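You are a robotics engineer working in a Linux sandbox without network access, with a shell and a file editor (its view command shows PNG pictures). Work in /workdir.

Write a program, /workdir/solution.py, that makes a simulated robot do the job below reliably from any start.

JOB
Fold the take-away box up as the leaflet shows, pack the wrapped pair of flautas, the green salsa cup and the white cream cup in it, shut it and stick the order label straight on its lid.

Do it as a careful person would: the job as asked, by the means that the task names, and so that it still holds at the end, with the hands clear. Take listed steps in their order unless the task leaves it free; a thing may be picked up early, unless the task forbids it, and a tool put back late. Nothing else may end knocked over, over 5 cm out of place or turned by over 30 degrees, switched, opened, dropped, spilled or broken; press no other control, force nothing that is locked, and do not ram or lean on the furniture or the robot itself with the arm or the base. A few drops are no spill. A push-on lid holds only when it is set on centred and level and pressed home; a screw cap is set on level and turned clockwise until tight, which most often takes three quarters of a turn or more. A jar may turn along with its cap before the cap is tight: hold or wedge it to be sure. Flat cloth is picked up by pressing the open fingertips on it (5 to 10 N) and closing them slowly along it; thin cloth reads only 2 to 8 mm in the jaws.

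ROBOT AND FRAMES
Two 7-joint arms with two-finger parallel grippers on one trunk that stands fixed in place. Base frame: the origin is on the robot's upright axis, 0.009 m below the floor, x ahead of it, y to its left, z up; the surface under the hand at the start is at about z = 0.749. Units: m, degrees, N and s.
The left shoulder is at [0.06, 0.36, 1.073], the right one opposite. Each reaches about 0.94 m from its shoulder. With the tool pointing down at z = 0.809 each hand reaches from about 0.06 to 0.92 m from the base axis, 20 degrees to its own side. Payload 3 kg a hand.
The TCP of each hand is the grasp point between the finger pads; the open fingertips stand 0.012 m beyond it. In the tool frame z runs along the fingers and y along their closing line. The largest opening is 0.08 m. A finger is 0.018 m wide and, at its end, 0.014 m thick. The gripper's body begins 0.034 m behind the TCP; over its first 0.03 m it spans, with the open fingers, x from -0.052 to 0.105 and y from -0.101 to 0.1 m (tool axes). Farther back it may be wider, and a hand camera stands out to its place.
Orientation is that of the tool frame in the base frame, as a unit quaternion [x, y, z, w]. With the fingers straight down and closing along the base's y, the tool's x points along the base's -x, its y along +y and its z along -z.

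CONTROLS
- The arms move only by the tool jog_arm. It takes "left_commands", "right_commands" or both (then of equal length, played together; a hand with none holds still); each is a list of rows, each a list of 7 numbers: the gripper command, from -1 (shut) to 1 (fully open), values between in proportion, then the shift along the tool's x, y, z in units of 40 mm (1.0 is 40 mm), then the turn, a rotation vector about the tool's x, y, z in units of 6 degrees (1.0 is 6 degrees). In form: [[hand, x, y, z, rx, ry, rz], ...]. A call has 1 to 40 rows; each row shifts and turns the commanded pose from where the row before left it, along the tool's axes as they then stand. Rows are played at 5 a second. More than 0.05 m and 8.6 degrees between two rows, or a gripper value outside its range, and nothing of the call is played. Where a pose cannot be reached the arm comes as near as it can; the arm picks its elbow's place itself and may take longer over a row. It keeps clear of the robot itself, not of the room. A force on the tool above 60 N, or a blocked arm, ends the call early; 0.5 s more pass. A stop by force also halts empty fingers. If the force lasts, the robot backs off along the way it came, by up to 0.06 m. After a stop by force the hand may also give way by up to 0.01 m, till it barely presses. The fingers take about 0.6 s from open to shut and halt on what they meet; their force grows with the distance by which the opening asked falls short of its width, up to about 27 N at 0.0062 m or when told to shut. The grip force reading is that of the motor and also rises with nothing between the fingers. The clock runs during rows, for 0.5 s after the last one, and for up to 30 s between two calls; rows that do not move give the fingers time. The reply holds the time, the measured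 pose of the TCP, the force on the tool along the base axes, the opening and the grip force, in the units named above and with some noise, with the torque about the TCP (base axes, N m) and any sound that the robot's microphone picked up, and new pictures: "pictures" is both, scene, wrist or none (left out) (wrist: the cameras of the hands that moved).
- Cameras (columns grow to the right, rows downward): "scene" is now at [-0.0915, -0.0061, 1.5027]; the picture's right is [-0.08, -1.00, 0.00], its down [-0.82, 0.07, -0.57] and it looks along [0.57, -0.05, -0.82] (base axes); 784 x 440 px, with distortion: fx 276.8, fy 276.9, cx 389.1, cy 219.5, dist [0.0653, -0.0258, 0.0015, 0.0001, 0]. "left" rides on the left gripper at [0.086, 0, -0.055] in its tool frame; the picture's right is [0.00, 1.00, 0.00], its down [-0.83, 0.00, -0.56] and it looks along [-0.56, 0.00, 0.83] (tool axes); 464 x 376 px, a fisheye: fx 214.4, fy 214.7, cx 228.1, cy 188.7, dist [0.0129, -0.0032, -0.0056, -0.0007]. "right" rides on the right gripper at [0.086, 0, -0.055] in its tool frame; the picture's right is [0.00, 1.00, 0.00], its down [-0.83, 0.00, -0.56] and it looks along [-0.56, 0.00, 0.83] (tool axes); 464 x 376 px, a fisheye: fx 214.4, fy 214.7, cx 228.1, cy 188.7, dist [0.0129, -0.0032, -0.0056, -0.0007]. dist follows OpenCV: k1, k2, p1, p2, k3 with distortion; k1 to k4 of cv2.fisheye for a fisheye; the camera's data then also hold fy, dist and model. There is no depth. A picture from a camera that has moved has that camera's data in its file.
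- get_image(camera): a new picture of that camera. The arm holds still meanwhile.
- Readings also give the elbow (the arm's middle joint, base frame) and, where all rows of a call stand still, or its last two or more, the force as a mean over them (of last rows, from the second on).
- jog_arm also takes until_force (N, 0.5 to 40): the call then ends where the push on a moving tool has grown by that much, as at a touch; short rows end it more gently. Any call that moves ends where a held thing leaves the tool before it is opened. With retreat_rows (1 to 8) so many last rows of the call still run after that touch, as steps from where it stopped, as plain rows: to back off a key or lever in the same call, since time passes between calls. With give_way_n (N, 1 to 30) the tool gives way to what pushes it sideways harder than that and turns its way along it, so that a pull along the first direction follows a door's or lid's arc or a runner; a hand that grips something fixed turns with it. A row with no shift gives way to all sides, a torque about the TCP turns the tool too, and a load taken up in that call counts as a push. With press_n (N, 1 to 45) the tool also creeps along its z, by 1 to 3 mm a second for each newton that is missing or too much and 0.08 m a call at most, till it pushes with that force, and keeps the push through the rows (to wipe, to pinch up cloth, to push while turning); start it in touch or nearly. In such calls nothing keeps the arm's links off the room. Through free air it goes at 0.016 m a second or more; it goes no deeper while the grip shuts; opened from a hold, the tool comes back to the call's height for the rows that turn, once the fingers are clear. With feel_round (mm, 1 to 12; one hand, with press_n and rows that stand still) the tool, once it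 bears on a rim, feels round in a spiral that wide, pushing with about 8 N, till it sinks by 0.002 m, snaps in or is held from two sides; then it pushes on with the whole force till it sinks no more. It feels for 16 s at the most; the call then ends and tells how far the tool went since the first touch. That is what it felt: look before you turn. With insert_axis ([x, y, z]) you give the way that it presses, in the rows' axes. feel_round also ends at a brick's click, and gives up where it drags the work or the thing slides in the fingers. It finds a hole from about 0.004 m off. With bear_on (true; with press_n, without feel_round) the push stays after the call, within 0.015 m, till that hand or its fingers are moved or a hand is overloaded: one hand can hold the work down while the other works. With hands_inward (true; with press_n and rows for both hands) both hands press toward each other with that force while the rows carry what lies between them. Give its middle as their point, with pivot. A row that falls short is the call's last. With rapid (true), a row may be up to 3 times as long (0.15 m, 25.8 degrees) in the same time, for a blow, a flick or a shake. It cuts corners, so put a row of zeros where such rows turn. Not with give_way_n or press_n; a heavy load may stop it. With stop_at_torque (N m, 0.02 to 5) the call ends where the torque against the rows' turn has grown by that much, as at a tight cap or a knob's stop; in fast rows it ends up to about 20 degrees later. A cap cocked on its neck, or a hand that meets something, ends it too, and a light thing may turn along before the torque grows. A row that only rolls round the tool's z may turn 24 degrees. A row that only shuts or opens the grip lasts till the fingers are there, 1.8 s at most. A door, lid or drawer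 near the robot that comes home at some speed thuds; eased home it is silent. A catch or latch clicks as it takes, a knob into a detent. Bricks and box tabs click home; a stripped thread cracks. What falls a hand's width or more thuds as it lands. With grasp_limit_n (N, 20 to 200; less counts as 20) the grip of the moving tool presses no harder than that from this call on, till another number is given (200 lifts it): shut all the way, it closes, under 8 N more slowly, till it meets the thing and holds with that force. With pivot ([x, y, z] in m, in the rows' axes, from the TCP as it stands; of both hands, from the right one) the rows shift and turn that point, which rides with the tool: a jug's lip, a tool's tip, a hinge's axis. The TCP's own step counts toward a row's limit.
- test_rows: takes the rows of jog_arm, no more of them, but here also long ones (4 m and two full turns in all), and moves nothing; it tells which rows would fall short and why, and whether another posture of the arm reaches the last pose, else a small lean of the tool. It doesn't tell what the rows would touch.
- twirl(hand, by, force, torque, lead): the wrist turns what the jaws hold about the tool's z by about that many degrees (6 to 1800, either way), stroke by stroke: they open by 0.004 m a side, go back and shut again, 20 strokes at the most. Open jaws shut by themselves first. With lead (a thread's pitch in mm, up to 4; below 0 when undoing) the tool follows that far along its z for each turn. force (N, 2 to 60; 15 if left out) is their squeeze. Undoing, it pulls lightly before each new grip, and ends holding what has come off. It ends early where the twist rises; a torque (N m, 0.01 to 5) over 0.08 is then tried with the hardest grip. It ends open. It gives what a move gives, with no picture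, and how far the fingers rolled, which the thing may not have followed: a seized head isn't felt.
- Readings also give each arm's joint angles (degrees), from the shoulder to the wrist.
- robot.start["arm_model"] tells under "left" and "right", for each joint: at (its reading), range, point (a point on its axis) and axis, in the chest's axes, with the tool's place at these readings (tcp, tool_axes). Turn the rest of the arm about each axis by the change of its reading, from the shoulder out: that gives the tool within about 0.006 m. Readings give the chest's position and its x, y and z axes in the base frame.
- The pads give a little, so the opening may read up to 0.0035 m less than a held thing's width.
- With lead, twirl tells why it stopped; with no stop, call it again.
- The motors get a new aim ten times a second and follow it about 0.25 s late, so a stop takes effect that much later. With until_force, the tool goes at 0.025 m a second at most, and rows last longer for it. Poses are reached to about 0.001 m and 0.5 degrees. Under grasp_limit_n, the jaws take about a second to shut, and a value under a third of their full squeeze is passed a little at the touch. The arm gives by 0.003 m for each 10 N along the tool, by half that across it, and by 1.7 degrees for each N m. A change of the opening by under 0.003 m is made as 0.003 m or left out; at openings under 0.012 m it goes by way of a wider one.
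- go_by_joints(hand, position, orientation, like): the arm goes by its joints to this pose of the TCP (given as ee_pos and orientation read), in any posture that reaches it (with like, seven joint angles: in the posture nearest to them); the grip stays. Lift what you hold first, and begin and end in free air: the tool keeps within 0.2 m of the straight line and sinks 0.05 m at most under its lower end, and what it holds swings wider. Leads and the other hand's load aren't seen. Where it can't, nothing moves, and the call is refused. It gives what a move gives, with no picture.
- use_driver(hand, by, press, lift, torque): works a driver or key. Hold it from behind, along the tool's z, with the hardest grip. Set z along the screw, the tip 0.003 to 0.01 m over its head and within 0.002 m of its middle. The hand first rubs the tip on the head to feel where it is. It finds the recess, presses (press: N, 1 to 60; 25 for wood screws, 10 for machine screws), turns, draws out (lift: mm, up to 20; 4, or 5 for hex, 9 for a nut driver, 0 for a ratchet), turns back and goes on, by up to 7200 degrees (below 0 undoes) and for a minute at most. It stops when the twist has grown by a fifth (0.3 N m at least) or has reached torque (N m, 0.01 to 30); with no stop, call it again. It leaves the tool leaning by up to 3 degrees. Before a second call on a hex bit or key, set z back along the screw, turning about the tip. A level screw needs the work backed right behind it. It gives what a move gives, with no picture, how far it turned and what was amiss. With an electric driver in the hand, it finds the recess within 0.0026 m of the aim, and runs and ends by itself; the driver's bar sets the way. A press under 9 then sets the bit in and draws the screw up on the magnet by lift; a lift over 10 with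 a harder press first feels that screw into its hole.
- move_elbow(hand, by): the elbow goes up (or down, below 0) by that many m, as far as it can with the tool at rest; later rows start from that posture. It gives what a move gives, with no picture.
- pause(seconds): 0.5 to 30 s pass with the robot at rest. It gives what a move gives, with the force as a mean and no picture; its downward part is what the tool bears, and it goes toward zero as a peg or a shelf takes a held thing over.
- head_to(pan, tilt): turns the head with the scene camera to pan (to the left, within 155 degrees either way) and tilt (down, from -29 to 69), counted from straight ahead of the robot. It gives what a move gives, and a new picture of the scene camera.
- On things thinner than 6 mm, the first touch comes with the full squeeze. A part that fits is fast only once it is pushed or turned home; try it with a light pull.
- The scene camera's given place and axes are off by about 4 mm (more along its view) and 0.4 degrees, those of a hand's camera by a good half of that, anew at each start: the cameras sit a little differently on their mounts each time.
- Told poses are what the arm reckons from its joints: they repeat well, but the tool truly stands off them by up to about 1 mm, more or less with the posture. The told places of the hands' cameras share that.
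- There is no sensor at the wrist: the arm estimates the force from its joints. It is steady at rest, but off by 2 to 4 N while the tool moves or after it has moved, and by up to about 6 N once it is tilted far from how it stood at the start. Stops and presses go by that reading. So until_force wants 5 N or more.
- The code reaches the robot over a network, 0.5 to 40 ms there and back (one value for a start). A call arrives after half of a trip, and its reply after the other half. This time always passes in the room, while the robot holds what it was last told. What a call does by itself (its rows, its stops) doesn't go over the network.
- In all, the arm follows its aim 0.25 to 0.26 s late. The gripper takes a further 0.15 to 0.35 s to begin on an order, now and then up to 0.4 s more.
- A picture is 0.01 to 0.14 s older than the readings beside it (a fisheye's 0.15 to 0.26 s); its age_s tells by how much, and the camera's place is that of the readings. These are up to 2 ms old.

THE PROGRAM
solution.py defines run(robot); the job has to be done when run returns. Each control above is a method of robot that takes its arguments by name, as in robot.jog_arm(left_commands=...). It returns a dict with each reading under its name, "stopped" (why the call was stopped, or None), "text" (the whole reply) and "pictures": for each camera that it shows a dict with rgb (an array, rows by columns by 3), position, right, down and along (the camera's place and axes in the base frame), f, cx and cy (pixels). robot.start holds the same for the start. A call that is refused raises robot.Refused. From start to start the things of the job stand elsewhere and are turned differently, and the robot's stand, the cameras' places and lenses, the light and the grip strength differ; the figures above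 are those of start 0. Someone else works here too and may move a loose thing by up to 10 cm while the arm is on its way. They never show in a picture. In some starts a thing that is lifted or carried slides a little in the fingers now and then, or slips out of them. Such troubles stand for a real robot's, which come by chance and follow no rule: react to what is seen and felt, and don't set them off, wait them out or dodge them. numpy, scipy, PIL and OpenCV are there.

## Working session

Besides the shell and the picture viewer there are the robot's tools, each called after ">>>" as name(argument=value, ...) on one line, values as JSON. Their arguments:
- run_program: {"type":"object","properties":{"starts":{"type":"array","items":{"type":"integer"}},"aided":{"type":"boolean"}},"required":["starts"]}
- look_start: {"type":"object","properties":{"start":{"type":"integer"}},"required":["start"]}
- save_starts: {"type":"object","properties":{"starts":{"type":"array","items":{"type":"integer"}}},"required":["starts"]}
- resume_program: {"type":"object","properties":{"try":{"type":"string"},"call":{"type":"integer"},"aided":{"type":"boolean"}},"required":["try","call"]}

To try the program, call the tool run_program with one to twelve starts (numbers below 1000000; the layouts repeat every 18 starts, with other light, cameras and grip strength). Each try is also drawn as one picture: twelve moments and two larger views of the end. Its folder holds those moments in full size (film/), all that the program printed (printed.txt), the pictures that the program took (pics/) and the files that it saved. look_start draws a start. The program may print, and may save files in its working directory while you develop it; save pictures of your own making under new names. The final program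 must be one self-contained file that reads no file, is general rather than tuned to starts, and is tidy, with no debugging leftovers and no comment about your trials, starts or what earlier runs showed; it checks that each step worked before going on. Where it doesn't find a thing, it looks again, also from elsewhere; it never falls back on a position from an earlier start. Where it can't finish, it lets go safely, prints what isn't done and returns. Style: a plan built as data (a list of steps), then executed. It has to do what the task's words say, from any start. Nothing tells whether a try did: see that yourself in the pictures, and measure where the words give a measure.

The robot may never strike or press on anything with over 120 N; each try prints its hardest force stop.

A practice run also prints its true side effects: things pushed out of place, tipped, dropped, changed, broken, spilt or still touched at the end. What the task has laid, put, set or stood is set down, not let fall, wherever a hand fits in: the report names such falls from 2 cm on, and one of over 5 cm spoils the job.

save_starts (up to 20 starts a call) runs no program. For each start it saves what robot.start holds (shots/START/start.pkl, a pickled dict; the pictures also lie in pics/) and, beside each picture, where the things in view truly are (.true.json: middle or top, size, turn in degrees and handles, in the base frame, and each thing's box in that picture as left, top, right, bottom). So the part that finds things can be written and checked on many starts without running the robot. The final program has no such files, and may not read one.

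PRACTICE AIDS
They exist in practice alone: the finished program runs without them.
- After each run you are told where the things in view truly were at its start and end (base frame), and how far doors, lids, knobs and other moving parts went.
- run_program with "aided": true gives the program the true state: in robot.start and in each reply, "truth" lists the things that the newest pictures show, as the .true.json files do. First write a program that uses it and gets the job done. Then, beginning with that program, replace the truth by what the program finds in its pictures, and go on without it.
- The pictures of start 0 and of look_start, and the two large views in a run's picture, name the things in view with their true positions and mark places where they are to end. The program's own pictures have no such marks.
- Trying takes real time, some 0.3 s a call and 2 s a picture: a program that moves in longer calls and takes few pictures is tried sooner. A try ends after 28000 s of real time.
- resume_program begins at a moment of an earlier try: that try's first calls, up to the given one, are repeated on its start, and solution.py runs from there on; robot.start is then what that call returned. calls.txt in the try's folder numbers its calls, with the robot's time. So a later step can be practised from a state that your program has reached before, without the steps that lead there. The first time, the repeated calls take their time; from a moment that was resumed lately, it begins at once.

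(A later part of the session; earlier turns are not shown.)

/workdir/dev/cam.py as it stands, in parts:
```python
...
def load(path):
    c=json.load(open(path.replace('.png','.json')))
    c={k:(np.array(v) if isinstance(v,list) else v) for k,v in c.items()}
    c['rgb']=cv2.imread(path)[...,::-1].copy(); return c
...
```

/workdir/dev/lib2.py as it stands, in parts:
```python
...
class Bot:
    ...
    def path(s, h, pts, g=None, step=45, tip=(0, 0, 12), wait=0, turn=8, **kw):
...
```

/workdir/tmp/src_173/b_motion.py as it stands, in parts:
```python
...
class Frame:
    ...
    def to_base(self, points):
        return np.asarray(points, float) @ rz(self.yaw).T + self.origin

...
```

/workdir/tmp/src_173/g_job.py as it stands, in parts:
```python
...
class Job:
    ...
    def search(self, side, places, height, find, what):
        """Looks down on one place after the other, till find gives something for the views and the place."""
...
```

View /workdir/tmp/v119.png

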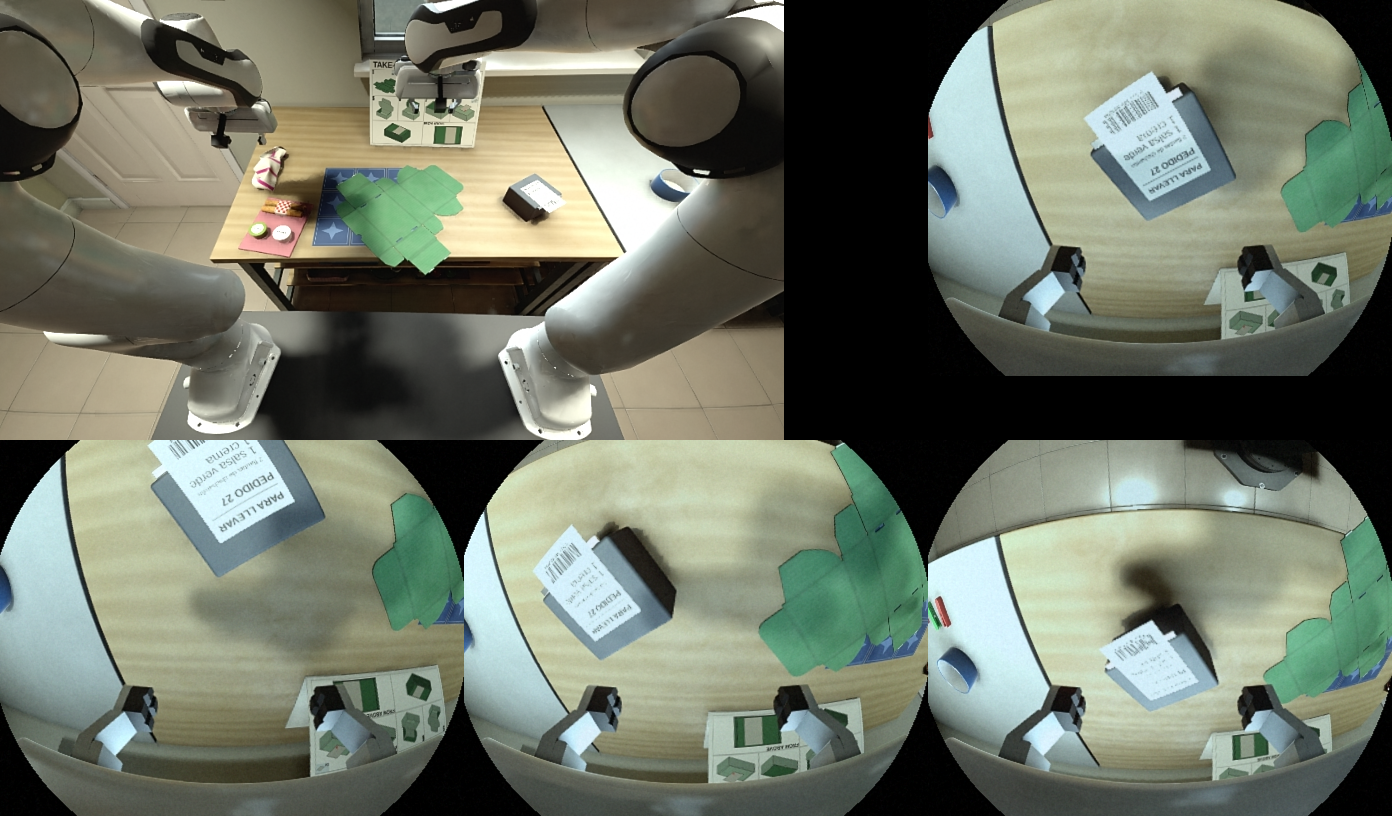

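```bash
cd /workdir && grep -n "label" src/g_job.py | head -60; sed -n 120,175p src/g_job.py; ls dev shots | head -80; cat runs/173_start119/pics/018_right.json; ls runs | wc -l
```

```text
31:        self.label_slip = 0, 0  # how far the held label lies ahead and is turned
96:        """The box's frame at that x, as near y as the board and the label feeder allow."""
97:        board, feeder = rim(self.eyes.board), rim(self.eyes.label.to_base(FEEDER))
137:        """Finds the blank, the board, the label and the table's edge, and gauges the hand cameras on the blank."""
149:        board, label = eyes.find_board(scene, over[LEFT], 300), eyes.find_label(scene, over[RIGHT], 260)
150:        over = {LEFT: over[LEFT] if board is None else board.mean(0), RIGHT: label.origin if label else over[RIGHT]}
163:        eyes.board, eyes.label = eyes.find_board(close[:1], over[LEFT]), eyes.find_label(close[1:], over[RIGHT])
166:        eyes.label = eyes.label or self.search(RIGHT, round_about(over[RIGHT]), 200, eyes.find_label, 'label')
732:    # ---- the label
734:    def take_label(self):
735:        """Peels the label off its feeder, holds it over the lid and sees how it hangs in the fingers."""
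736:        eyes, shown = self.eyes, round_label((-35, -60, 120))
737:        eyes.label = self.search(RIGHT, round_about(eyes.label.origin), FEEDER_HEIGHT + 110, eyes.find_label, 'label')
738:        hand, corner = self.hand(RIGHT, eyes.label), round_label((-48, -26, 0), 32, opening=40)
744:        self.move({RIGHT: [round_label((0, -240, 190), 15), shown.but((0, 0, 65))], LEFT: [OVER_LID]}, speed=120)
748:        hang = eyes.find_held_label(eyes.look('left'), grip)
749:        need(hang, 'the label is not in the fingers')
750:        self.label_slip = grip.from_base(hang.origin)[0], hang.yaw - grip.yaw
752:    def lay_label(self):
753:        """The label's drooping far end is set on the lid and pinned there, then the right fingers slide off it."""
755:            return round_label((u - ahead, -59.5 - abs(turn), 110), 0, roll, opening).turned(rz(turn), (-41, -60, 0))
761:        ahead, askew = self.label_slip
762:        turn = -askew - 1.4  # the sagging label turns to the left as it lies down
771:        self.see_laid_label()
773:    def see_laid_label(self):
778:            eyes.label = eyes.fit_label(eyes.look('left'), Frame(*eyes.box.to_base((0, -36, LID_TOP)), eyes.box.yaw))
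779:            if eyes.label:
781:        raise Trouble('the label is not on the lid')
783:    def press_label(self):
784:        """Dabs the label down along its middle, then along its edges."""
786:        u0, v0, _ = eyes.box.from_base(eyes.label.origin)
794:        self.see_laid_label()
795:        need(abs(eyes.label.yaw - eyes.box.yaw) < 6, 'the label is not straight')

    def give_up(self):
        """Sets down what is carried, opens the hands and takes them clear."""
        if self.load:
            self.back_off()
            hand, grip = self.hand(LEFT, self.load.spot), self.load.grip
            self.hand(LEFT)(self.here(LEFT).but((0, 0, 40)), speed=100)
            hand(upright(0, 0, 180, grip), upright(0, 0, 40, grip), speed=100)
            hand(upright(0, 0, 2, grip), speed=15, until_force=6)
        self.holder = self.load = None
        self.arms.move({side: [aim.but(opening=min(self.arms.width(side) + 20, 80))] for side, aim in self.arms.aim.items()},
                       wait=4)
        self.back_off()

    # ---- the flat blank

    def survey(self):
        """Finds the blank, the board, the label and the table's edge, and gauges the hand cameras on the blank."""
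        eyes = self.eyes
        views = eyes.views_in(self.robot.start)
        for pan in (20, -20):
            if eyes.find_blank(views):
                break
            reply = self.robot.head_to(pan=pan, tilt=55)
            views += eyes.views_in(reply)
        need(eyes.box or eyes.find_blank(views), 'the flat box is not to be seen')
        scene = [view for view in views if view.camera == 'scene']
        middle = Frame(*eyes.box.to_base((60, 0, 0)), 0)
        over = {LEFT: middle.to_base((-30, 380, BOARD)), RIGHT: middle.to_base((-30, -380, FEEDER_HEIGHT))}
        board, label = eyes.find_board(scene, over[LEFT], 300), eyes.find_label(scene, over[RIGHT], 260)
        over = {LEFT: over[LEFT] if board is None else board.mean(0), RIGHT: label.origin if label else over[RIGHT]}
        self.arms.move({side: [looking_at(side, over[side], middle.origin[2] + 220)] for side in NAME})
        close = eyes.look('left', 'right')
        self.gauge_views = [view for view in views if view.camera != 'scene'] + close
        for aim in (upright(-40, -190, 260, 80, 90), upright(20, -150, 170, 80, 170)):
            self.move(both(aim), middle)
            self.gauge_views += eyes.look('left', 'right')
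        eyes.gauge(self.gauge_views, 15)

        table = eyes.box.origin[2]
        self.edge = find_table_edge(scene + self.gauge_views[4:], table) or find_table_edge(self.gauge_views, table)
        need(self.edge, "the table's edge is not to be seen")
        over[LEFT][2], over[RIGHT][2] = table + BOARD, table + FEEDER_HEIGHT
        eyes.board, eyes.label = eyes.find_board(close[:1], over[LEFT]), eyes.find_label(close[1:], over[RIGHT])
        if eyes.board is None:
            eyes.board = self.search(LEFT, round_about(over[LEFT]), 240, eyes.find_board, 'board')
        eyes.label = eyes.label or self.search(RIGHT, round_about(over[RIGHT]), 200, eyes.find_label, 'label')
        eyes.food = dict.fromkeys((FLAUTAS, SALSA, CREAM), Frame(*eyes.board.mean(0), 0))

    def slide_to_edge(self):
        """The hands, set into notches of the blank, slide it till its front wall overhangs the table."""
        def corners(*poses):
            return {side: [(in_corner(-side, *pose) if turned_right else in_gap(*pose)).but((0, 0, lift[side]))
                           for pose in poses] for side in NAME}

        eyes, lift = self.eyes, dict.fromkeys(NAME, 0.0)
dev:
att.py
build.py
cam.py
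clr.py
cols.py
devtail.py
dry.sh
dry2.sh
dryall.sh
ed.py
fake.py
fitnull.py
gik.py
jl.py
kin.py
last.sh
late.sh
lib0.py
lib1.py
lib2.py
lid.sh
mk.sh
mont.py
over.py
r1.py
r2.py
r3.py
r4.py
st.sh
sum.sh
tail2.py
vt.py

shots:
0
1
10
11
12
13
14
15
16
17
18
19
2
20
21
22
23
24
25
26
27
28
29
3
30
31
32
33
34
35
36
37
38
39
4
40
41
42
43
44
45
46
47
48
49
{"position": [0.4374, -0.4704, 1.0133], "right": [-0.0043, 1.0, 0.0026], "down": [0.8248, 0.0021, 0.5654], "along": [0.5654, 0.0046, -0.8248], "f": 214.4, "cx": 228.1, "cy": 188.7, "fy": 214.7, "dist": [0.0129, -0.0032, -0.0056, -0.0007], "model": "fisheye", "age_s": 0.2}351
```

```bash
cd /workdir && cat src/a_head.py | sed -n 1,140p; ls -d runs/1[3-7]*_start* | tr '\n' ' '; ls shots | tr '\n' ' '; ls shots/11 shots/11/pics; cat shots/11/pics/*scene*.true.json | head -c 2500
```

```text
"""Folds the take-away box, packs it, shuts it and labels it.

Lengths are in mm and angles in degrees. The box frame has its origin on the table
under the middle of the box's floor, u (x) toward the lid, v (y) to the left, z up.
"""
import re
from collections import namedtuple
from contextlib import suppress

import cv2
import numpy as np
from scipy import ndimage
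from scipy.spatial.transform import Rotation

runs/130_start37 runs/130_start41 runs/130_start50 runs/130_start51 runs/130_start52 runs/130_start53 runs/131_start51 runs/132_start51 runs/133_start66 runs/133_start67 runs/133_start68 runs/133_start69 runs/133_start70 runs/133_start71 runs/133_start72 runs/133_start73 runs/133_start74 runs/133_start75 runs/133_start76 runs/133_start77 runs/134_start74 runs/135_start74 runs/136_start74 runs/137_start74 runs/138_start74 runs/139_start74 runs/140_start74 runs/141_start74 runs/142_start74 runs/143_start74 runs/144_start78 runs/144_start79 runs/144_start80 runs/144_start81 runs/144_start82 runs/144_start83 runs/144_start84 runs/144_start85 runs/144_start86 runs/144_start87 runs/144_start88 runs/144_start92 runs/145_start85 runs/146_start85 runs/147_start87 runs/148_start87 runs/149_start78 runs/150_start87 runs/151_start88 runs/152_start87 runs/153_start87 runs/154_start88 runs/155_start74 runs/156_start88 runs/157_start74 runs/158_start88 runs/159_start74 runs/160_start105 runs/160_start106 runs/160_start89 runs/160_start90 runs/160_start91 runs/161_start89 runs/162_start89 runs/163_start89 runs/164_start100 runs/164_start101 runs/164_start107 runs/164_start110 runs/164_start121 runs/164_start93 runs/164_start94 runs/164_start95 runs/164_start96 runs/164_start97 runs/164_start98 runs/164_start99 runs/165_start95 runs/166_start95 runs/167_start95 runs/168_start95 runs/169_start95 runs/170_start94 runs/171_start94 runs/172_start94 runs/173_start102 runs/173_start104 runs/173_start108 runs/173_start109 runs/173_start111 runs/173_start112 runs/173_start113 runs/173_start117 runs/173_start119 runs/173_start123 runs/173_start124 runs/173_start130 0 1 10 11 12 13 14 15 16 17 18 19 2 20 21 22 23 24 25 26 27 28 29 3 30 31 32 33 34 35 36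 37 38 39 4 40 41 42 43 44 45 46 47 48 49 5 50 51 52 53 6 68 7 8 86 9 shots/11:
pics
start.pkl

shots/11/pics:
000_left.json
000_left.png
000_left.true.json
000_right.json
000_right.png
000_right.true.json
000_scene.json
000_scene.png
000_scene.true.json
{"time_s": 0.0, "things": [{"name": "take-away box", "centre": [0.479, 0.01, 0.746], "size": [0.196, 0.123, 0.003], "yaw": -138.0, "tilt": 0, "foot_top_z": [0.745, 0.748], "box": [335, 197, 410, 258]}, {"name": "wrapped pair of flautas", "centre": [0.495, 0.356, 0.766], "size": [0.132, 0.05, 0.026], "yaw": -100.0, "tilt": 0, "foot_top_z": [0.753, 0.779], "box": [227, 214, 279, 233]}, {"name": "take-away box inside", "top": [0.482, 0.007, 0.748], "size": [0.152, 0.096], "yaw": -138.0}, {"name": "green salsa cup", "centre": [0.403, 0.411, 0.766], "size": [0.053, 0.053, 0.026], "yaw": -100.0, "tilt": 0, "foot_top_z": [0.753, 0.779], "box": [214, 240, 236, 261]}, {"name": "white cream cup", "centre": [0.39, 0.335, 0.766], "size": [0.053, 0.053, 0.026], "yaw": -100.0, "tilt": 0, "foot_top_z": [0.753, 0.779], "box": [242, 243, 264, 263]}, {"name": "order label", "centre": [0.518, -0.478, 0.82], "size": [0.076, 0.114, 0.0], "yaw": -58.0, "tilt": 0, "foot_top_z": [0.819, 0.821], "box": [513, 175, 561, 210]}, {"name": "pink prep board", "centre": [0.438, 0.366, 0.749], "size": [0.165, 0.209, 0.008], "yaw": -100.0, "tilt": 0, "foot_top_z": [0.745, 0.753], "box": [202, 212, 287, 279]}, {"name": "take-away box left front ear", "centre": [0.509, 0.16, 0.746], "handles": [[0.528, 0.172, 0.746]], "moves": "turns", "axis": [0.67, -0.74, 0.0], "pivot": [0.487, 0.143, 0.746], "now": -0.0, "shut_open": [90.0, 0.0], "box": [313, 210, 335, 231]}, {"name": "take-away box back wall", "centre": [0.542, -0.059, 0.746], "moves": "turns", "axis":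 [-0.74, -0.67, 0.0], "pivot": [0.52, -0.036, 0.746], "now": -0.0, "shut_open": [90.0, 0.0], "box": [365, 188, 423, 231]}, {"name": "take-away box right back ear", "centre": [0.45, -0.14, 0.746], "handles": [[0.43, -0.152, 0.746]], "moves": "turns", "axis": [-0.67, 0.74, 0.0], "pivot": [0.471, -0.123, 0.746], "now": 0.0, "shut_open": [90.0, 0.0], "box": [410, 220, 433, 242]}, {"name": "take-away box right outer wall", "centre": [0.383, -0.077, 0.746], "moves": "turns", "axis": [-0.67, 0.74, 0.0], "pivot": [0.406, -0.056, 0.746], "now": 0.0, "shut_open": [90.0, 0.0], "box": [380, 232, 427, 273]}, {"name": "take-away box right wall top", "centre": [0.357, -0.1, 0.746], "moves": "turns", "axis": [-0.67, 0.74, 0.0], "pivot": [0.359, -0.098, 0.746], "now": 0.0, "shut_open": [90.0, 0.0], "box": [398, 245, 427, 273]}, {"name": "take-away box right lid wing", "centre": [0.521, -0.202, 0.746], "handles": [[0.513, -0.226, 0.746]], "moves": "turns", "a
```

```bash
cd /workdir && cat src/b_motion.py | sed -n 1,260p
```

```text
# ---------------------------------------------------------------- poses and motion

LEFT, RIGHT = 1, -1
NAME = {LEFT: 'left', RIGHT: 'right'}
SHOULDER = {LEFT: np.array([60.0, 360.0]), RIGHT: np.array([60.0, -360.0])}
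TIP = 12.0
HOLDING_FORCE, NO_LIMIT = 35, 200
DOWN = np.diag([-1.0, 1.0, -1.0])
MIRROR = np.diag([1.0, -1.0, 1.0])


class Trouble(Exception):
    """A step did not go as planned."""


def sin(angle):
    return np.sin(np.radians(angle))


def cos(angle):
    return np.cos(np.radians(angle))


def wrap(angle, period=360.0):
    return (angle + period / 2) % period - period / 2


def rx(a):
    return np.array([[1, 0, 0], [0, cos(a), -sin(a)], [0, sin(a), cos(a)]])


def ry(a):
    return np.array([[cos(a), 0, sin(a)], [0, 1, 0], [-sin(a), 0, cos(a)]])


def rz(a):
    return np.array([[cos(a), -sin(a), 0], [sin(a), cos(a), 0], [0, 0, 1]])


def turn_between(a, b):
    """The rotation vector, in a's axes, that turns a into b."""
    return Rotation.from_matrix(a.T @ b).as_rotvec(degrees=True)


class Aim:
    """A place for a point of the hand, with the hand's attitude and opening.

    The attitude is the turn from the upright hand that has its camera toward -x.
    The point is given in tool axes from the middle between the fingertips.
    """

    def __init__(self, place, attitude, opening=0.0, point=(0, 0, 0)):
        self.place = np.array(place, float)
        self.attitude = attitude
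        self.opening = opening
        self.point = np.array(point, float)

    @property
    def axes(self):
        return self.attitude @ DOWN

    def at(self, point):
        return self.place + self.axes @ (np.array(point, float) - self.point)

    def but(self, shift=(0, 0, 0), back=0.0, opening=None):
        """The same aim, shifted, drawn back along the fingers or opened otherwise."""
        return Aim(self.place + shift - back * self.axes[:, 2], self.attitude,
                   self.opening if opening is None else opening, self.point)

    def turned(self, turn, about):
        return Aim(turn @ (self.place - about) + about, turn @ self.attitude, self.opening, self.point)

    def on(self, side):
        """This aim, written for the right side, on the given side."""
        if side == RIGHT:
            return self
        return Aim(MIRROR @ self.place, MIRROR @ self.attitude @ MIRROR, self.opening, MIRROR @ self.point)


class Frame:
    """An upright frame on the table."""

    def __init__(self, x, y, z, yaw):
        self.origin = np.array([x, y, z], float)
        self.yaw = float(yaw)

    def to_base(self, points):
        return np.asarray(points, float) @ rz(self.yaw).T + self.origin

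    def from_base(self, points):
        return (np.asarray(points, float) - self.origin) @ rz(self.yaw)

    def gap(self, other):
        """How far a point 60 mm from the origin may move on the way to the other frame."""
        return np.linalg.norm(self.origin - other.origin) + 60 * abs(sin(self.yaw - other.yaw))

    def aim(self, aim):
        return Aim(self.to_base(aim.place), rz(self.yaw) @ aim.attitude, aim.opening, aim.point)


BASE = Frame(0, 0, 0, 0)


def lean_and_yaw(attitude, side):
    """Splits an attitude into a lean and a yaw within the wrist's range on that side."""
    up = attitude[:, 2]
    axis = np.array([-up[1], up[0], 0.0])
    lean = axis * np.arctan2(np.hypot(*up[:2]), up[2]) / max(np.hypot(*up[:2]), 1e-9)
    rest = Rotation.from_rotvec(-lean).as_matrix() @ attitude
    return lean, wrap(np.degrees(np.arctan2(rest[1, 0], rest[0, 0])) + 45 * side) - 45 * side


def row(start, end):
    """The jog row that leads from one aim to the next."""
    shift = (end.at((0, 0, -TIP)) - start.at((0, 0, -TIP))) @ start.axes
    return [end.opening / 40 - 1, *(shift / 40), *(turn_between(start.axes, end.axes) / 6)]


def between(side, start, end, count, ease=False):
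    """So many evenly spaced aims from start to end. With ease the opening changes evenly too."""
    (lean0, yaw0), (lean1, yaw1) = lean_and_yaw(start.attitude, side), lean_and_yaw(end.attitude, side)
    origin, opening = start.at(end.point), start.opening if ease else end.opening
    return [Aim(origin + share * (end.place - origin),
                Rotation.from_rotvec(lean0 + share * (lean1 - lean0)).as_matrix() @ rz(yaw0 + share * (yaw1 - yaw0)),
                opening + share * (end.opening - opening), end.point) for share in np.arange(1, count + 1) / count]


def row_count(side, start, end, speed, ease):
    way = max(np.linalg.norm(end.place - start.at(end.point)), ease * abs(end.opening - start.opening))
    count = max(1, int(np.ceil(way / (speed / 5))))
    while True:
        aims = [start] + between(side, start, end, count)
        rows = np.array([row(a, b) for a, b in zip(aims, aims[1:])])
        if np.linalg.norm(rows[:, 1:4], axis=1).max() < 1.15 and np.linalg.norm(rows[:, 4:], axis=1).max() < 1.35:
            return count
        count += 1


class Arms:
    """Plays lists of aims as rows, and keeps the commanded poses and the last readings."""

    def __init__(self, robot):
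        self.robot = robot
        self.reading = robot.start
        self.clicks = 0
        self.aim = {side: self.measured(side, min(self.width(side), 80.0)) for side in NAME}

    def measured(self, side, opening=None):
        axes = Rotation.from_quat(self.reading[NAME[side] + '_orientation']).as_matrix()
        place = 1000 * np.array(self.reading[NAME[side] + '_ee_pos']) + TIP * axes[:, 2]
        return Aim(place, axes @ DOWN, self.aim[side].opening if opening is None else opening)

    def width(self, side):
        return 1000 * self.reading[NAME[side] + '_gripper_width']

    def squeeze(self, side):
        return self.reading[NAME[side] + '_grasp_force']

    def force(self, side):
        return np.array(self.reading.get(NAME[side] + '_mean force', self.reading[NAME[side] + '_force']))

    def take(self, reply):
        """Keeps a reply's readings and tells why its call was stopped, if it was."""
        self.reading = reply
        self.clicks += sum(line.count('click') for line in reply['text'].splitlines() if line.startswith('heard'))
        return reply['stopped']

    def rest(self, seconds):
        self.take(self.robot.pause(seconds=seconds))

    def steps(self, paths, speed, ease=False):
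        """One aim a row for each hand, so that the hands pass their aims in step."""
        paths = {side: [self.aim[side]] + path for side, path in paths.items()}
        steps = {side: [] for side in paths}
        for i in range(max(map(len, paths.values())) - 1):
            legs = {side: (path[min(i, len(path) - 1)], path[min(i + 1, len(path) - 1)]) for side, path in paths.items()}
            count = max(row_count(side, *leg, speed, ease) for side, leg in legs.items())
            for side, leg in legs.items():
                steps[side] += between(side, *leg, count, ease)
        if ease:  # the fingers lag behind the arm, so they get their orders a row early
            steps = {side: [a.but(opening=b.opening) for a, b in zip(aims, aims[1:] + aims[-1:])]
                     for side, aims in steps.items()}
        return steps

    def arrive(self, side, aims):
        """Notes the commanded pose. Rows are relative, so it is taken from the readings where it may have strayed."""
        aim, now = aims[-1], self.measured(side, aims[-1].opening)
        way, miss = (np.linalg.norm(now.place - other.at((0, 0, 0))) for other in (self.aim[side], aim))
        fell_short = re.search(NAME[side] + ' hand out of reach', self.reading['text'])
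        free = np.linalg.norm(self.force(side)) < 6
        strayed = miss > 1.2 or np.linalg.norm(turn_between(aim.axes, now.axes)) > 0.8
        self.aim[side] = now if strayed and (free and way > 80 or fell_short and (free or miss > 8)) else aim

    def move(self, paths, frame=BASE, speed=240.0, wait=0, ease=False, **options):
        """Leads the hands through their lists of aims. Tells whether a touch ended it.

        After a jolt the hands go on once, slowly and feeling for an obstacle. They also go on where a thing is reported
        as lost, which card that slides between open fingers is too: the grips are checked by their width.
        """
        steps = self.steps({side: [frame.aim(aim) for aim in path] for side, path in paths.items()}, speed, ease)
        steps = {side: aims + aims[-1:] * wait for side, aims in steps.items()}
        seeks_touch, jolted = 'until_force' in options, False
        if all(aims[0].opening for aims in steps.values()):
            options['grasp_limit_n'] = NO_LIMIT
        while any(steps.values()):
            commands = {NAME[side] + '_commands': [row(a, b) for a, b in zip([self.aim[side]] + aims, aims[:40])]
                        for side, aims in steps.items()}
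            stop = self.take(self.robot.jog_arm(**commands, **options))
            if not stop:
                for side, aims in steps.items():
                    self.arrive(side, aims[:40])
                steps = {side: aims[40:] for side, aims in steps.items()}
                continue
            asked, self.aim = self.aim, {side: self.measured(side, min(self.width(side), 80.0)) for side in NAME}
            for side in NAME:
                self.aim[side].opening = steps.get(side, [asked[side]])[-1].opening
            if seeks_touch and 'as much as was asked' in stop:
                return True
            if 'passed its limit' in stop and not (jolted or seeks_touch):
                jolted, options['until_force'] = True, 40
            elif 'left the tool' not in stop:
                raise Trouble(stop)
            done = int(re.search(r'row (\d+)', stop).group(1)) if 'row ' in stop else 40
            rest = {side: steps[side][done:] or steps[side][-1:] if side in steps else [asked[side]] for side in NAME}
            steps = self.steps(rest, 25.0 if jolted else max(speed, 60.0))
        return False

    def settle_arm(self, side, aim, like):
        """Takes the hand to an aim by the arm's joints, into a posture like the given one."""
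        stop = self.take(self.robot.go_by_joints(
            hand=NAME[side], position=(aim.at((0, 0, -TIP)) / 1000).tolist(),
            orientation=Rotation.from_matrix(aim.axes).as_quat().tolist(), like=like))
        self.aim[side] = self.measured(side)
        if stop:
            raise Trouble(stop)

    def untwist(self, side):
        """Swings a free arm's elbow back into the upright plane; left alone it wanders into a joint's limit."""
        for _ in range(2):
            shoulder, lift, twist, *rest = map(float, self.reading[NAME[side] + '_joint angles'])
            if abs(twist) > 20:
                with suppress(self.robot.Refused):
                    self.settle_arm(side, self.aim[side], [shoulder + twist, lift, 0.0, *rest])

    def lift_elbow(self, side, twist):
        """Raises an elbow that has swung aside by more than that twist of the upper arm. The hand stays where it is."""
        for _ in range(3):
            if abs(self.reading[NAME[side] + '_joint angles'][2]) > twist:
                self.take(self.robot.move_elbow(hand=NAME[side], by=0.1))
```

```bash
cd /workdir && python -c "
import json,glob
for l in range(18):
    out=[]
    for s in (l,l+18,l+36):
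        t=json.load(open(f'shots/{s}/pics/000_scene.true.json'))['things']
        for x in t:
            if x['name']=='order label': out.append((x['centre'],x['yaw']))
    print(l,out)
"; grep -n "def looking_at" -A12 src/f_aims.py; grep -n "def round_about" -A6 src/f_aims.py; cat src/h_plan.py
```

```text
0 [([0.407, -0.47, 0.824], -85.0), ([0.407, -0.47, 0.824], -85.0), ([0.407, -0.47, 0.824], -85.0)]
1 [([0.431, -0.565, 0.817], -98.0), ([0.431, -0.565, 0.817], -98.0), ([0.431, -0.565, 0.817], -98.0)]
2 [([0.526, -0.589, 0.825], -68.0), ([0.526, -0.589, 0.825], -68.0), ([0.526, -0.589, 0.825], -68.0)]
3 [([0.51, -0.446, 0.812], -47.0), ([0.51, -0.446, 0.812], -47.0), ([0.51, -0.446, 0.812], -47.0)]
4 [([0.485, -0.372, 0.819], -89.0), ([0.485, -0.372, 0.819], -89.0), ([0.485, -0.372, 0.819], -89.0)]
5 [([0.417, -0.53, 0.82], -77.0), ([0.417, -0.53, 0.82], -77.0), ([0.417, -0.53, 0.82], -77.0)]
6 [([0.381, -0.426, 0.806], -105.0), ([0.381, -0.426, 0.806], -105.0), ([0.381, -0.426, 0.806], -105.0)]
7 [([0.439, -0.562, 0.815], -115.0), ([0.439, -0.562, 0.815], -115.0), ([0.439, -0.562, 0.815], -115.0)]
8 [([0.404, -0.467, 0.824], -87.0), ([0.404, -0.467, 0.824], -87.0), ([0.404, -0.467, 0.824], -87.0)]
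9 [([0.5, -0.428, 0.822], -59.0), ([0.5, -0.428, 0.822], -59.0), ([0.5, -0.428, 0.822], -59.0)]
10 [([0.492, -0.474, 0.814], -126.0), ([0.492, -0.474, 0.814], -126.0), ([0.492, -0.474, 0.814], -126.0)]
11 [([0.518, -0.478, 0.82], -58.0), ([0.518, -0.478, 0.82], -58.0), ([0.518, -0.478, 0.82], -58.0)]
12 [([0.573, -0.389, 0.809], -72.0), ([0.573, -0.389, 0.809], -72.0), ([0.573, -0.389, 0.809], -72.0)]
13 [([0.533, -0.37, 0.82], -63.0), ([0.533, -0.37, 0.82], -63.0), ([0.533, -0.37, 0.82], -63.0)]
14 [([0.583, -0.401, 0.815], -75.0), ([0.583, -0.401, 0.815], -75.0), ([0.583, -0.401, 0.815], -75.0)]
15 [([0.495, -0.491, 0.811], -102.0), ([0.495, -0.491, 0.811], -102.0), ([0.495, -0.491, 0.811], -102.0)]
16 [([0.426, -0.557, 0.811], -72.0), ([0.426, -0.557, 0.811], -72.0), ([0.426, -0.557, 0.811], -72.0)]
17 [([0.576, -0.539, 0.816], -102.0), ([0.576, -0.539, 0.816], -102.0), ([0.576, -0.539, 0.816], -102.0)]
121:def looking_at(side, place, z):
122-    """In the base frame: the open hand over a place, or beyond it where that is too near the shoulder."""
123-    x, y = place[:2] - SHOULDER[side]
124-    return upright(*SHOULDER[side] + (max(x + 10, np.sqrt(max(350 ** 2 - y ** 2, 0))), y), z, 80)
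125-
126-
127-def round_about(place, step=110):
128-    """A place, and four others around it."""
129-    return [np.add(place, (x * step, y * step, 0)) for x, y in ((0, 0), (1, 0), (0, 1), (-1, 0), (0, -1))]
130-
131-
132-def round_label(place, dip=0, roll=0, opening=0):
133-    """The jaws above and below the label's near right corner, coming from the right."""
127:def round_about(place, step=110):
128-    """A place, and four others around it."""
129-    return [np.add(place, (x * step, y * step, 0)) for x, y in ((0, 0), (1, 0), (0, 1), (-1, 0), (0, -1))]
130-
131-
132-def round_label(place, dip=0, roll=0, opening=0):
133-    """The jaws above and below the label's near right corner, coming from the right."""


# ---------------------------------------------------------------- the plan

Step = namedtuple('Step', 'what action arguments tries')


def step(what, action, *arguments, tries=1):
    return Step(what, action, arguments, tries)


PLAN = [
    step('survey the table', Job.survey, tries=2),
    step('slide the flat box to the table edge', Job.slide_to_edge, tries=4),
    step('take the front wall', Job.take_front_wall),
    step('bend the back and front walls up', Job.bend_back_wall),
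    step('hold the front wall', Job.hold_front_wall),
    step('fold the right ears', Job.fold_ears, RIGHT, tries=2),
    step('raise the right side', Job.raise_side, RIGHT),
    step('lock the right side', Job.lock_first_side),
    step('change hands', Job.change_hands),
    step('turn the left arm', Job.turn_left_arm, tries=4),
    step('fold the left ears', Job.fold_ears, LEFT, tries=2),
    step('raise the left side', Job.raise_side, LEFT),
    step('lock the left side', Job.lock_second_side),
    step('let go', Job.unclamp, LEFT),
    step('hold the left wall', Job.clamp, LEFT, tries=3),
    step('make room', Job.carry, LEFT, SHUT_BOX, WING_WORK),
    step('fold the right wing', Job.fold_wing, RIGHT, tries=3),
    step('let go', Job.unclamp, LEFT),
    step('hold the right wall', Job.clamp, RIGHT, tries=3),
    step('make room', Job.carry, RIGHT, OVER_BOARD, WALL_GRIP),
    step('fold the left wing', Job.fold_wing, LEFT, tries=3),
    step('make room', Job.carry, RIGHT, PACKING, WALL_GRIP),
    step('fold the tuck flap', Job.fold_tuck),
    step('let go', Job.unclamp, RIGHT),
    step('pack the flautas', Job.pack_flautas, tries=4),
    step('push the flautas to the back', Job.push_flautas, tries=3),
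    step('pack the salsa cup', Job.pack_cup, SALSA, RIGHT, tries=4),
    step('push the salsa cup aside', Job.push_salsa, tries=3),
    step('pack the cream cup', Job.pack_cup, CREAM, LEFT, tries=4),
    step('hold the right wall', Job.clamp, RIGHT, tries=3),
    step('make room', Job.carry, RIGHT, SHUT_BOX, LABEL_WORK),
    step('raise the lid', Job.raise_lid, tries=2),
    step('lower the lid', Job.lower_lid),
    step('hold the box down', Job.hold_down, tries=3),
    step('shut the lid', Job.shut_lid, tries=3),
    step('check the lid', Job.check_lid),
    step('take the label', Job.take_label, tries=2),
    step('lay the label', Job.lay_label),
    step('press the label', Job.press_label, tries=3),
    step('check the lid', Job.check_lid),
]


def perform(job, planned):
    """Tries a step as often as the plan allows. Tells whether it worked."""
    for attempt in range(planned.tries):
        try:
            if attempt:
                job.back_off()
            planned.action(job, *planned.arguments)
            return True
        except (Trouble, job.robot.Refused, ValueError, cv2.error) as trouble:
            print(f'Trying to {planned.what}: {trouble}')
    return False


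def run(robot):
    job = Job(robot)
    for index, planned in enumerate(PLAN):
        if not perform(job, planned):
            print('Not done:', ', '.join(later.what for later in PLAN[index:]))
            perform(job, step('let go', Job.give_up, tries=2))
            return
    print('The box is folded, packed, shut and labelled.')
```

```bash
cd /workdir && nproc && cat > dev/labset.py <<'EOF'
import json,glob,os,re,sys
import numpy as np
from PIL import Image
def load_src(d='src'):
    g={}
    exec(''.join(open(f).read() for f in sorted(glob.glob(d+'/*.py'))),g)
    return g
TRUE={}
for l in range(18):
    t=json.load(open(f'shots/{l}/pics/000_scene.true.json'))['things']
    TRUE[l]={x['name']:x for x in t}
def pic(path):
    p=json.load(open(path[:-4]+'.json')); p['rgb']=np.array(Image.open(path).convert('RGB')); return p
def view(g,path):
    p=pic(path); cam=re.search(r'_(\w+)\.png',os.path.basename(path)).group(1)
    hands={}
    if cam!='scene':
        A=np.array([p['right'],p['down'],p['along']]).T
        M=np.array([[0,1,0],[-0.83,0,-0.56],[-0.56,0,0.83]]).T; M/=np.linalg.norm(M,axis=0)
        R=A@M.T
        tcp=1000*np.array(p['position'])-R@np.array([86,0,-55])
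        hands[cam]=g['Aim'](tcp+12*R[:,2],R@g['DOWN'],80)
    return g['View'](cam,p,np.zeros(6),hands)
def runs():
    out={}
    for d in sorted(glob.glob('runs/*_start*'),key=lambda d:int(d[5:].split('_')[0])):
        s=int(d.split('start')[1]); n=len(glob.glob(d+'/pics/*.png'))
        if os.path.exists(d+'/pics/004_right.png') and os.path.exists(d+'/pics/000_scene.png') and n>=out.get(s,(0,0))[1]*0.8: out[s]=(d,n)
    return {s:d for s,(d,n) in sorted(out.items())}
def label_pics():
    res=[]
    for s,d in runs().items():
        c=1000*np.array(TRUE[s%18]['order label']['centre'])
        for f in sorted(glob.glob(d+'/pics/*_right.json')):
            p=json.load(open(f)); pos=1000*np.array(p['position'])
            if abs(p['along'][2]+0.83)<0.03 and p['right'][1]>0.98 and np.linalg.norm(pos[:2]+(76,0)-c[:2])<150:
                res.append((s,f[:-5]+'.png',pos[2]-c[2]))
    return res
if __name__=='__main__':
    L=label_pics(); print(len(L),len(runs()))
    import collections
    print(collections.Counter(int(round(h/10))*10 for _,_,h in L))
    print(list(runs()))
EOF
python dev/labset.py
```

```text
2
255 119
Counter({180: 113, 210: 98, 220: 22, 190: 20, 290: 1, 200: 1})
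[0, 1, 2, 3, 4, 5, 6, 7, 8, 9, 10, 11, 12, 13, 14, 15, 16, 17, 18, 19, 20, 21, 22, 23, 24, 25, 26, 27, 28, 29, 30, 31, 32, 33, 34, 35, 36, 37, 38, 39, 40, 41, 42, 43, 44, 45, 46, 47, 48, 49, 50, 51, 52, 53, 54, 55, 56, 57, 58, 59, 60, 61, 62, 63, 64, 65, 66, 67, 68, 69, 70, 71, 72, 73, 74, 75, 76, 77, 78, 79, 80, 81, 82, 83, 84, 85, 86, 87, 88, 89, 90, 91, 92, 93, 94, 95, 96, 97, 98, 99, 100, 101, 102, 104, 105, 106, 107, 108, 109, 110, 111, 112, 113, 117, 119, 121, 123, 124, 130]
```

```bash
cd /workdir && cat > tmp/lab1.py <<'EOF'
exec(open('dev/labset.py').read().split("if __name__")[0])
g=load_src()
rows=[]
for s,f,h in label_pics():
    t=TRUE[s%18]['order label']; c=1000*np.array(t['centre']); yaw=t['yaw']+90
    v=[view(g,f)]
    fr,sc=g['scan'](v,g['PATTERNS']['label'],c+(13,-9,0),160,range(-72,73,4),4.0)
    fit=g['Fit'](v,lambda values:[g['Frame'](*values[:2],c[2],values[2]).to_base(g['LABEL'])],[*fr.origin[:2],fr.yaw],[8,8,5],reaches=(10,5,3))
    rows.append((sc,s,f[5:],round(h),np.round(fr.origin[:2]-c[:2]),fr.yaw-yaw,round(fit.share,2),np.round(fit.values-[*c[:2],yaw],1)))
rows.sort(key=lambda r:r[0])
for r in rows[:30]: print('%.3f'%r[0],*r[1:])
print('off:')
for r in rows:
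    if np.abs(r[7]).max()>4 or r[6]<0.7: print('%.3f'%r[0],*r[1:])
print(np.percentile([r[0] for r in rows],[5,25,50,75]))
EOF
time python tmp/lab1.py
```

```text
0.212 119 173_start119/pics/050_right.png 193 [ -99. -113.] -32.0 0.34 [ -98.9 -115.2  -30.6]
0.220 119 173_start119/pics/018_right.png 193 [ -95. -113.] -32.0 0.34 [ -95.  -115.3  -30.7]
0.222 119 173_start119/pics/004_right.png 214 [-107. -117.] -32.0 0.4 [-110.1 -119.9  -31. ]
0.223 119 173_start119/pics/037_right.png 215 [-103. -117.] -32.0 0.38 [-102.9 -120.7  -30.7]
0.236 119 173_start119/pics/032_right.png 194 [ -83. -141.] -32.0 0.47 [ -79.7 -145.6  -30.6]
0.254 119 173_start119/pics/065_right.png 194 [ -83. -145.] -32.0 0.47 [ -79.1 -145.8  -30.6]
0.261 59 095_start59/pics/022_right.png 190 [49.  7.] -9.0 0.41 [57.7 14.6 -2. ]
0.267 119 173_start119/pics/025_right.png 194 [ -15. -169.] -84.0 0.15 [ -14.1 -170.1  -84.5]
0.281 119 173_start119/pics/028_right.png 195 [-31. 115.] -4.0 0.43 [-28.8 111.   -6.7]
0.285 119 173_start119/pics/060_right.png 194 [-35. 111.] -8.0 0.46 [-33.6 109.   -7.4]
0.298 119 173_start119/pics/053_right.png 193 [1. 3.] 0.0 1.0 [-1.1  2.4  0.6]
0.298 59 095_start59/pics/437_right.png 176 [-3.  3.] -1.0 0.98 [-2.7  3.7 -0.3]
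0.301 59 095_start59/pics/018_right.png 189 [-3.  3.] -1.0 0.98 [-2.   2.  -0.2]
0.311 59 095_start59/pics/434_right.png 177 [37. 11.] -1.0 0.44 [36.9 11.1 -0.3]
0.316 119 173_start119/pics/057_right.png 193 [ -15. -169.] -84.0 0.15 [ -14.1 -170.   -84.9]
0.318 59 095_start59/pics/025_right.png 190 [-3.  3.] -1.0 0.98 [-2.5  3.7 -0.3]
0.322 119 173_start119/pics/021_right.png 194 [1. 3.] 0.0 1.0 [-1.   2.5  0.6]
0.326 59 095_start59/pics/431_right.png 177 [-3.  3.] -1.0 0.98 [-2.2  1.7 -0.2]
0.356 59 095_start59/pics/004_right.png 211 [-3.  3.] -1.0 0.98 [-1.9  1.9 -0.3]
0.381 59 095_start59/pics/441_right.png 178 [-3.  3.] -1.0 0.98 [-3.6  1.8 -0.3]
0.405 59 095_start59/pics/029_right.png 189 [-3.  3.] -1.0 0.98 [-3.4  1.5 -0.3]
0.424 42 129_start42/pics/459_right.png 178 [ 1. -1.] 3.0 0.98 [ 1.2 -0.3  0.7]
0.458 16 088_start16/pics/004_right.png 215 [ 1. -1.] -2.0 0.96 [ 2.  -0.7 -0.1]
0.470 42 129_start42/pics/004_right.png 215 [ 1. -1.] -1.0 0.98 [ 1.3 -0.6  0.5]
0.471 32 112_start32/pics/409_right.png 177 [1. 3.] 1.0 1.0 [ 0.4  1.6 -0.2]
0.499 16 088_start16/pics/388_right.png 178 [ 1. -1.] -2.0 0.98 [ 1.6  0.3 -0.1]
0.518 32 112_start32/pics/004_right.png 214 [1. 3.] 1.0 1.0 [ 0.7  1.5 -0.1]
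0.535 24 129_start24/pics/460_right.png 178 [ 1. -5.] -1.0 0.98 [-0.4 -3.1  0.3]
0.557 29 118_start29/pics/429_right.png 178 [ 1. -5.] 0.0 0.98 [ 3.1 -2.8 -0.2]
0.559 95 164_start95/pics/004_right.png 213 [-7. -1.] -1.0 0.98 [-5.1 -1.  -0.2]
off:
0.212 119 173_start119/pics/050_right.png 193 [ -99. -113.] -32.0 0.34 [ -98.9 -115.2  -30.6]
0.220 119 173_start119/pics/018_right.png 193 [ -95. -113.] -32.0 0.34 [ -95.  -115.3  -30.7]
0.222 119 173_start119/pics/004_right.png 214 [-107. -117.] -32.0 0.4 [-110.1 -119.9  -31. ]
0.223 119 173_start119/pics/037_right.png 215 [-103. -117.] -32.0 0.38 [-102.9 -120.7  -30.7]
0.236 119 173_start119/pics/032_right.png 194 [ -83. -141.] -32.0 0.47 [ -79.7 -145.6  -30.6]
0.254 119 173_start119/pics/065_right.png 194 [ -83. -145.] -32.0 0.47 [ -79.1 -145.8  -30.6]
0.261 59 095_start59/pics/022_right.png 190 [49.  7.] -9.0 0.41 [57.7 14.6 -2. ]
0.267 119 173_start119/pics/025_right.png 194 [ -15. -169.] -84.0 0.15 [ -14.1 -170.1  -84.5]
0.281 119 173_start119/pics/028_right.png 195 [-31. 115.] -4.0 0.43 [-28.8 111.   -6.7]
0.285 119 173_start119/pics/060_right.png 194 [-35. 111.] -8.0 0.46 [-33.6 109.   -7.4]
0.311 59 095_start59/pics/434_right.png 177 [37. 11.] -1.0 0.44 [36.9 11.1 -0.3]
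0.316 119 173_start119/pics/057_right.png 193 [ -15. -169.] -84.0 0.15 [ -14.1 -170.   -84.9]
0.559 95 164_start95/pics/004_right.png 213 [-7. -1.] -1.0 0.98 [-5.1 -1.  -0.2]
0.565 95 164_start95/pics/485_right.png 180 [-7. -1.] -1.0 0.98 [-4.9 -0.8 -0.1]
0.615 52 130_start52/pics/454_right.png 177 [1. 3.] 2.0 0.52 [ 1.1  1.3 -0.1]
0.644 13 087_start13/pics/063_right.png 192 [-3. -5.] 1.0 1.0 [-4.7 -3.1  0.4]
0.655 99 164_start99/pics/466_right.png 177 [ 1. -1.] 1.0 0.54 [-0.8 -1.5  0.1]
0.679 58 095_start58/pics/398_right.png 176 [ 1. -5.] -1.0 1.0 [ 2.8 -4.2 -0.1]
0.689 10 087_start10/pics/399_right.png 177 [ 1. -5.] 0.0 0.98 [ 1.1 -4.2  0.2]
0.717 63 118_start63/pics/435_right.png 178 [ 1. -5.] 1.0 0.5 [-0.4 -2.  -0.3]
0.731 10 087_start10/pics/063_right.png 192 [ 1. -5.] 0.0 0.98 [ 0.2 -5.2  0.6]
0.739 76 133_start76/pics/463_right.png 178 [ 1. -5.] -1.0 0.98 [-0.5 -4.4 -0.1]
0.742 18 116_start18/pics/425_right.png 176 [-7. -5.] -1.0 0.98 [-5.1 -3.5 -0.7]
0.742 85 144_start85/pics/004_right.png 214 [-3. -1.] 1.0 0.96 [-4.4 -0.1 -0.2]
0.746 58 095_start58/pics/004_right.png 214 [ 1. -9.] -1.0 0.98 [ 2.8 -4.7 -0.1]
0.746 54 112_start54/pics/403_right.png 177 [ 1. -5.] -1.0 1.0 [ 1.  -4.5 -0.5]
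0.749 111 173_start111/pics/474_right.png 177 [-3. -1.] 1.0 0.48 [-5.2  0.1  0. ]
0.752 106 160_start106/pics/480_right.png 180 [-3. -1.] 2.0 0.62 [-3.7  0.4  0.2]
0.756 54 112_start54/pics/004_right.png 212 [ 1. -5.] -1.0 1.0 [ 0.9 -4.5 -0.4]
0.759 18 116_start18/pics/004_right.png 212 [-7. -5.] -1.0 0.98 [-5.3 -3.3 -0.8]
0.761 93 164_start93/pics/468_right.png 178 [ 5. -1.] -3.0 1.0 [ 5.7  0.6 -0.1]
0.763 111 173_start111/pics/004_right.png 213 [-3. -1.] 1.0 0.62 [-4.8 -0.1  0.1]
0.770 76 133_start76/pics/004_right.png 215 [-3. -5.] -1.0 0.98 [-0.7 -4.2 -0.1]
0.776 93 164_start93/pics/004_right.png 214 [ 5. -1.] 1.0 1.0 [ 5.4  0.5 -0. ]
0.781 56 095_start56/pics/004_right.png 215 [-3. -1.] 2.0 0.5 [-3.   0.4  0.4]
0.792 44 129_start44/pics/452_right.png 176 [-3. -5.] 1.0 0.52 [-2.8 -1.  -0.3]
0.839 56 095_start56/pics/402_right.png 177 [-3. -1.] 2.0 0.5 [-2.6  1.1  0.2]
0.872 98 164_start98/pics/473_right.png 178 [-3. -1.] 1.0 0.68 [-3.3 -0.5 -0.4]
[0.30819212 0.67911193 0.74105155 0.79063189]
real	0m24.132s
user	0m23.206s
sys	0m0.408s
```

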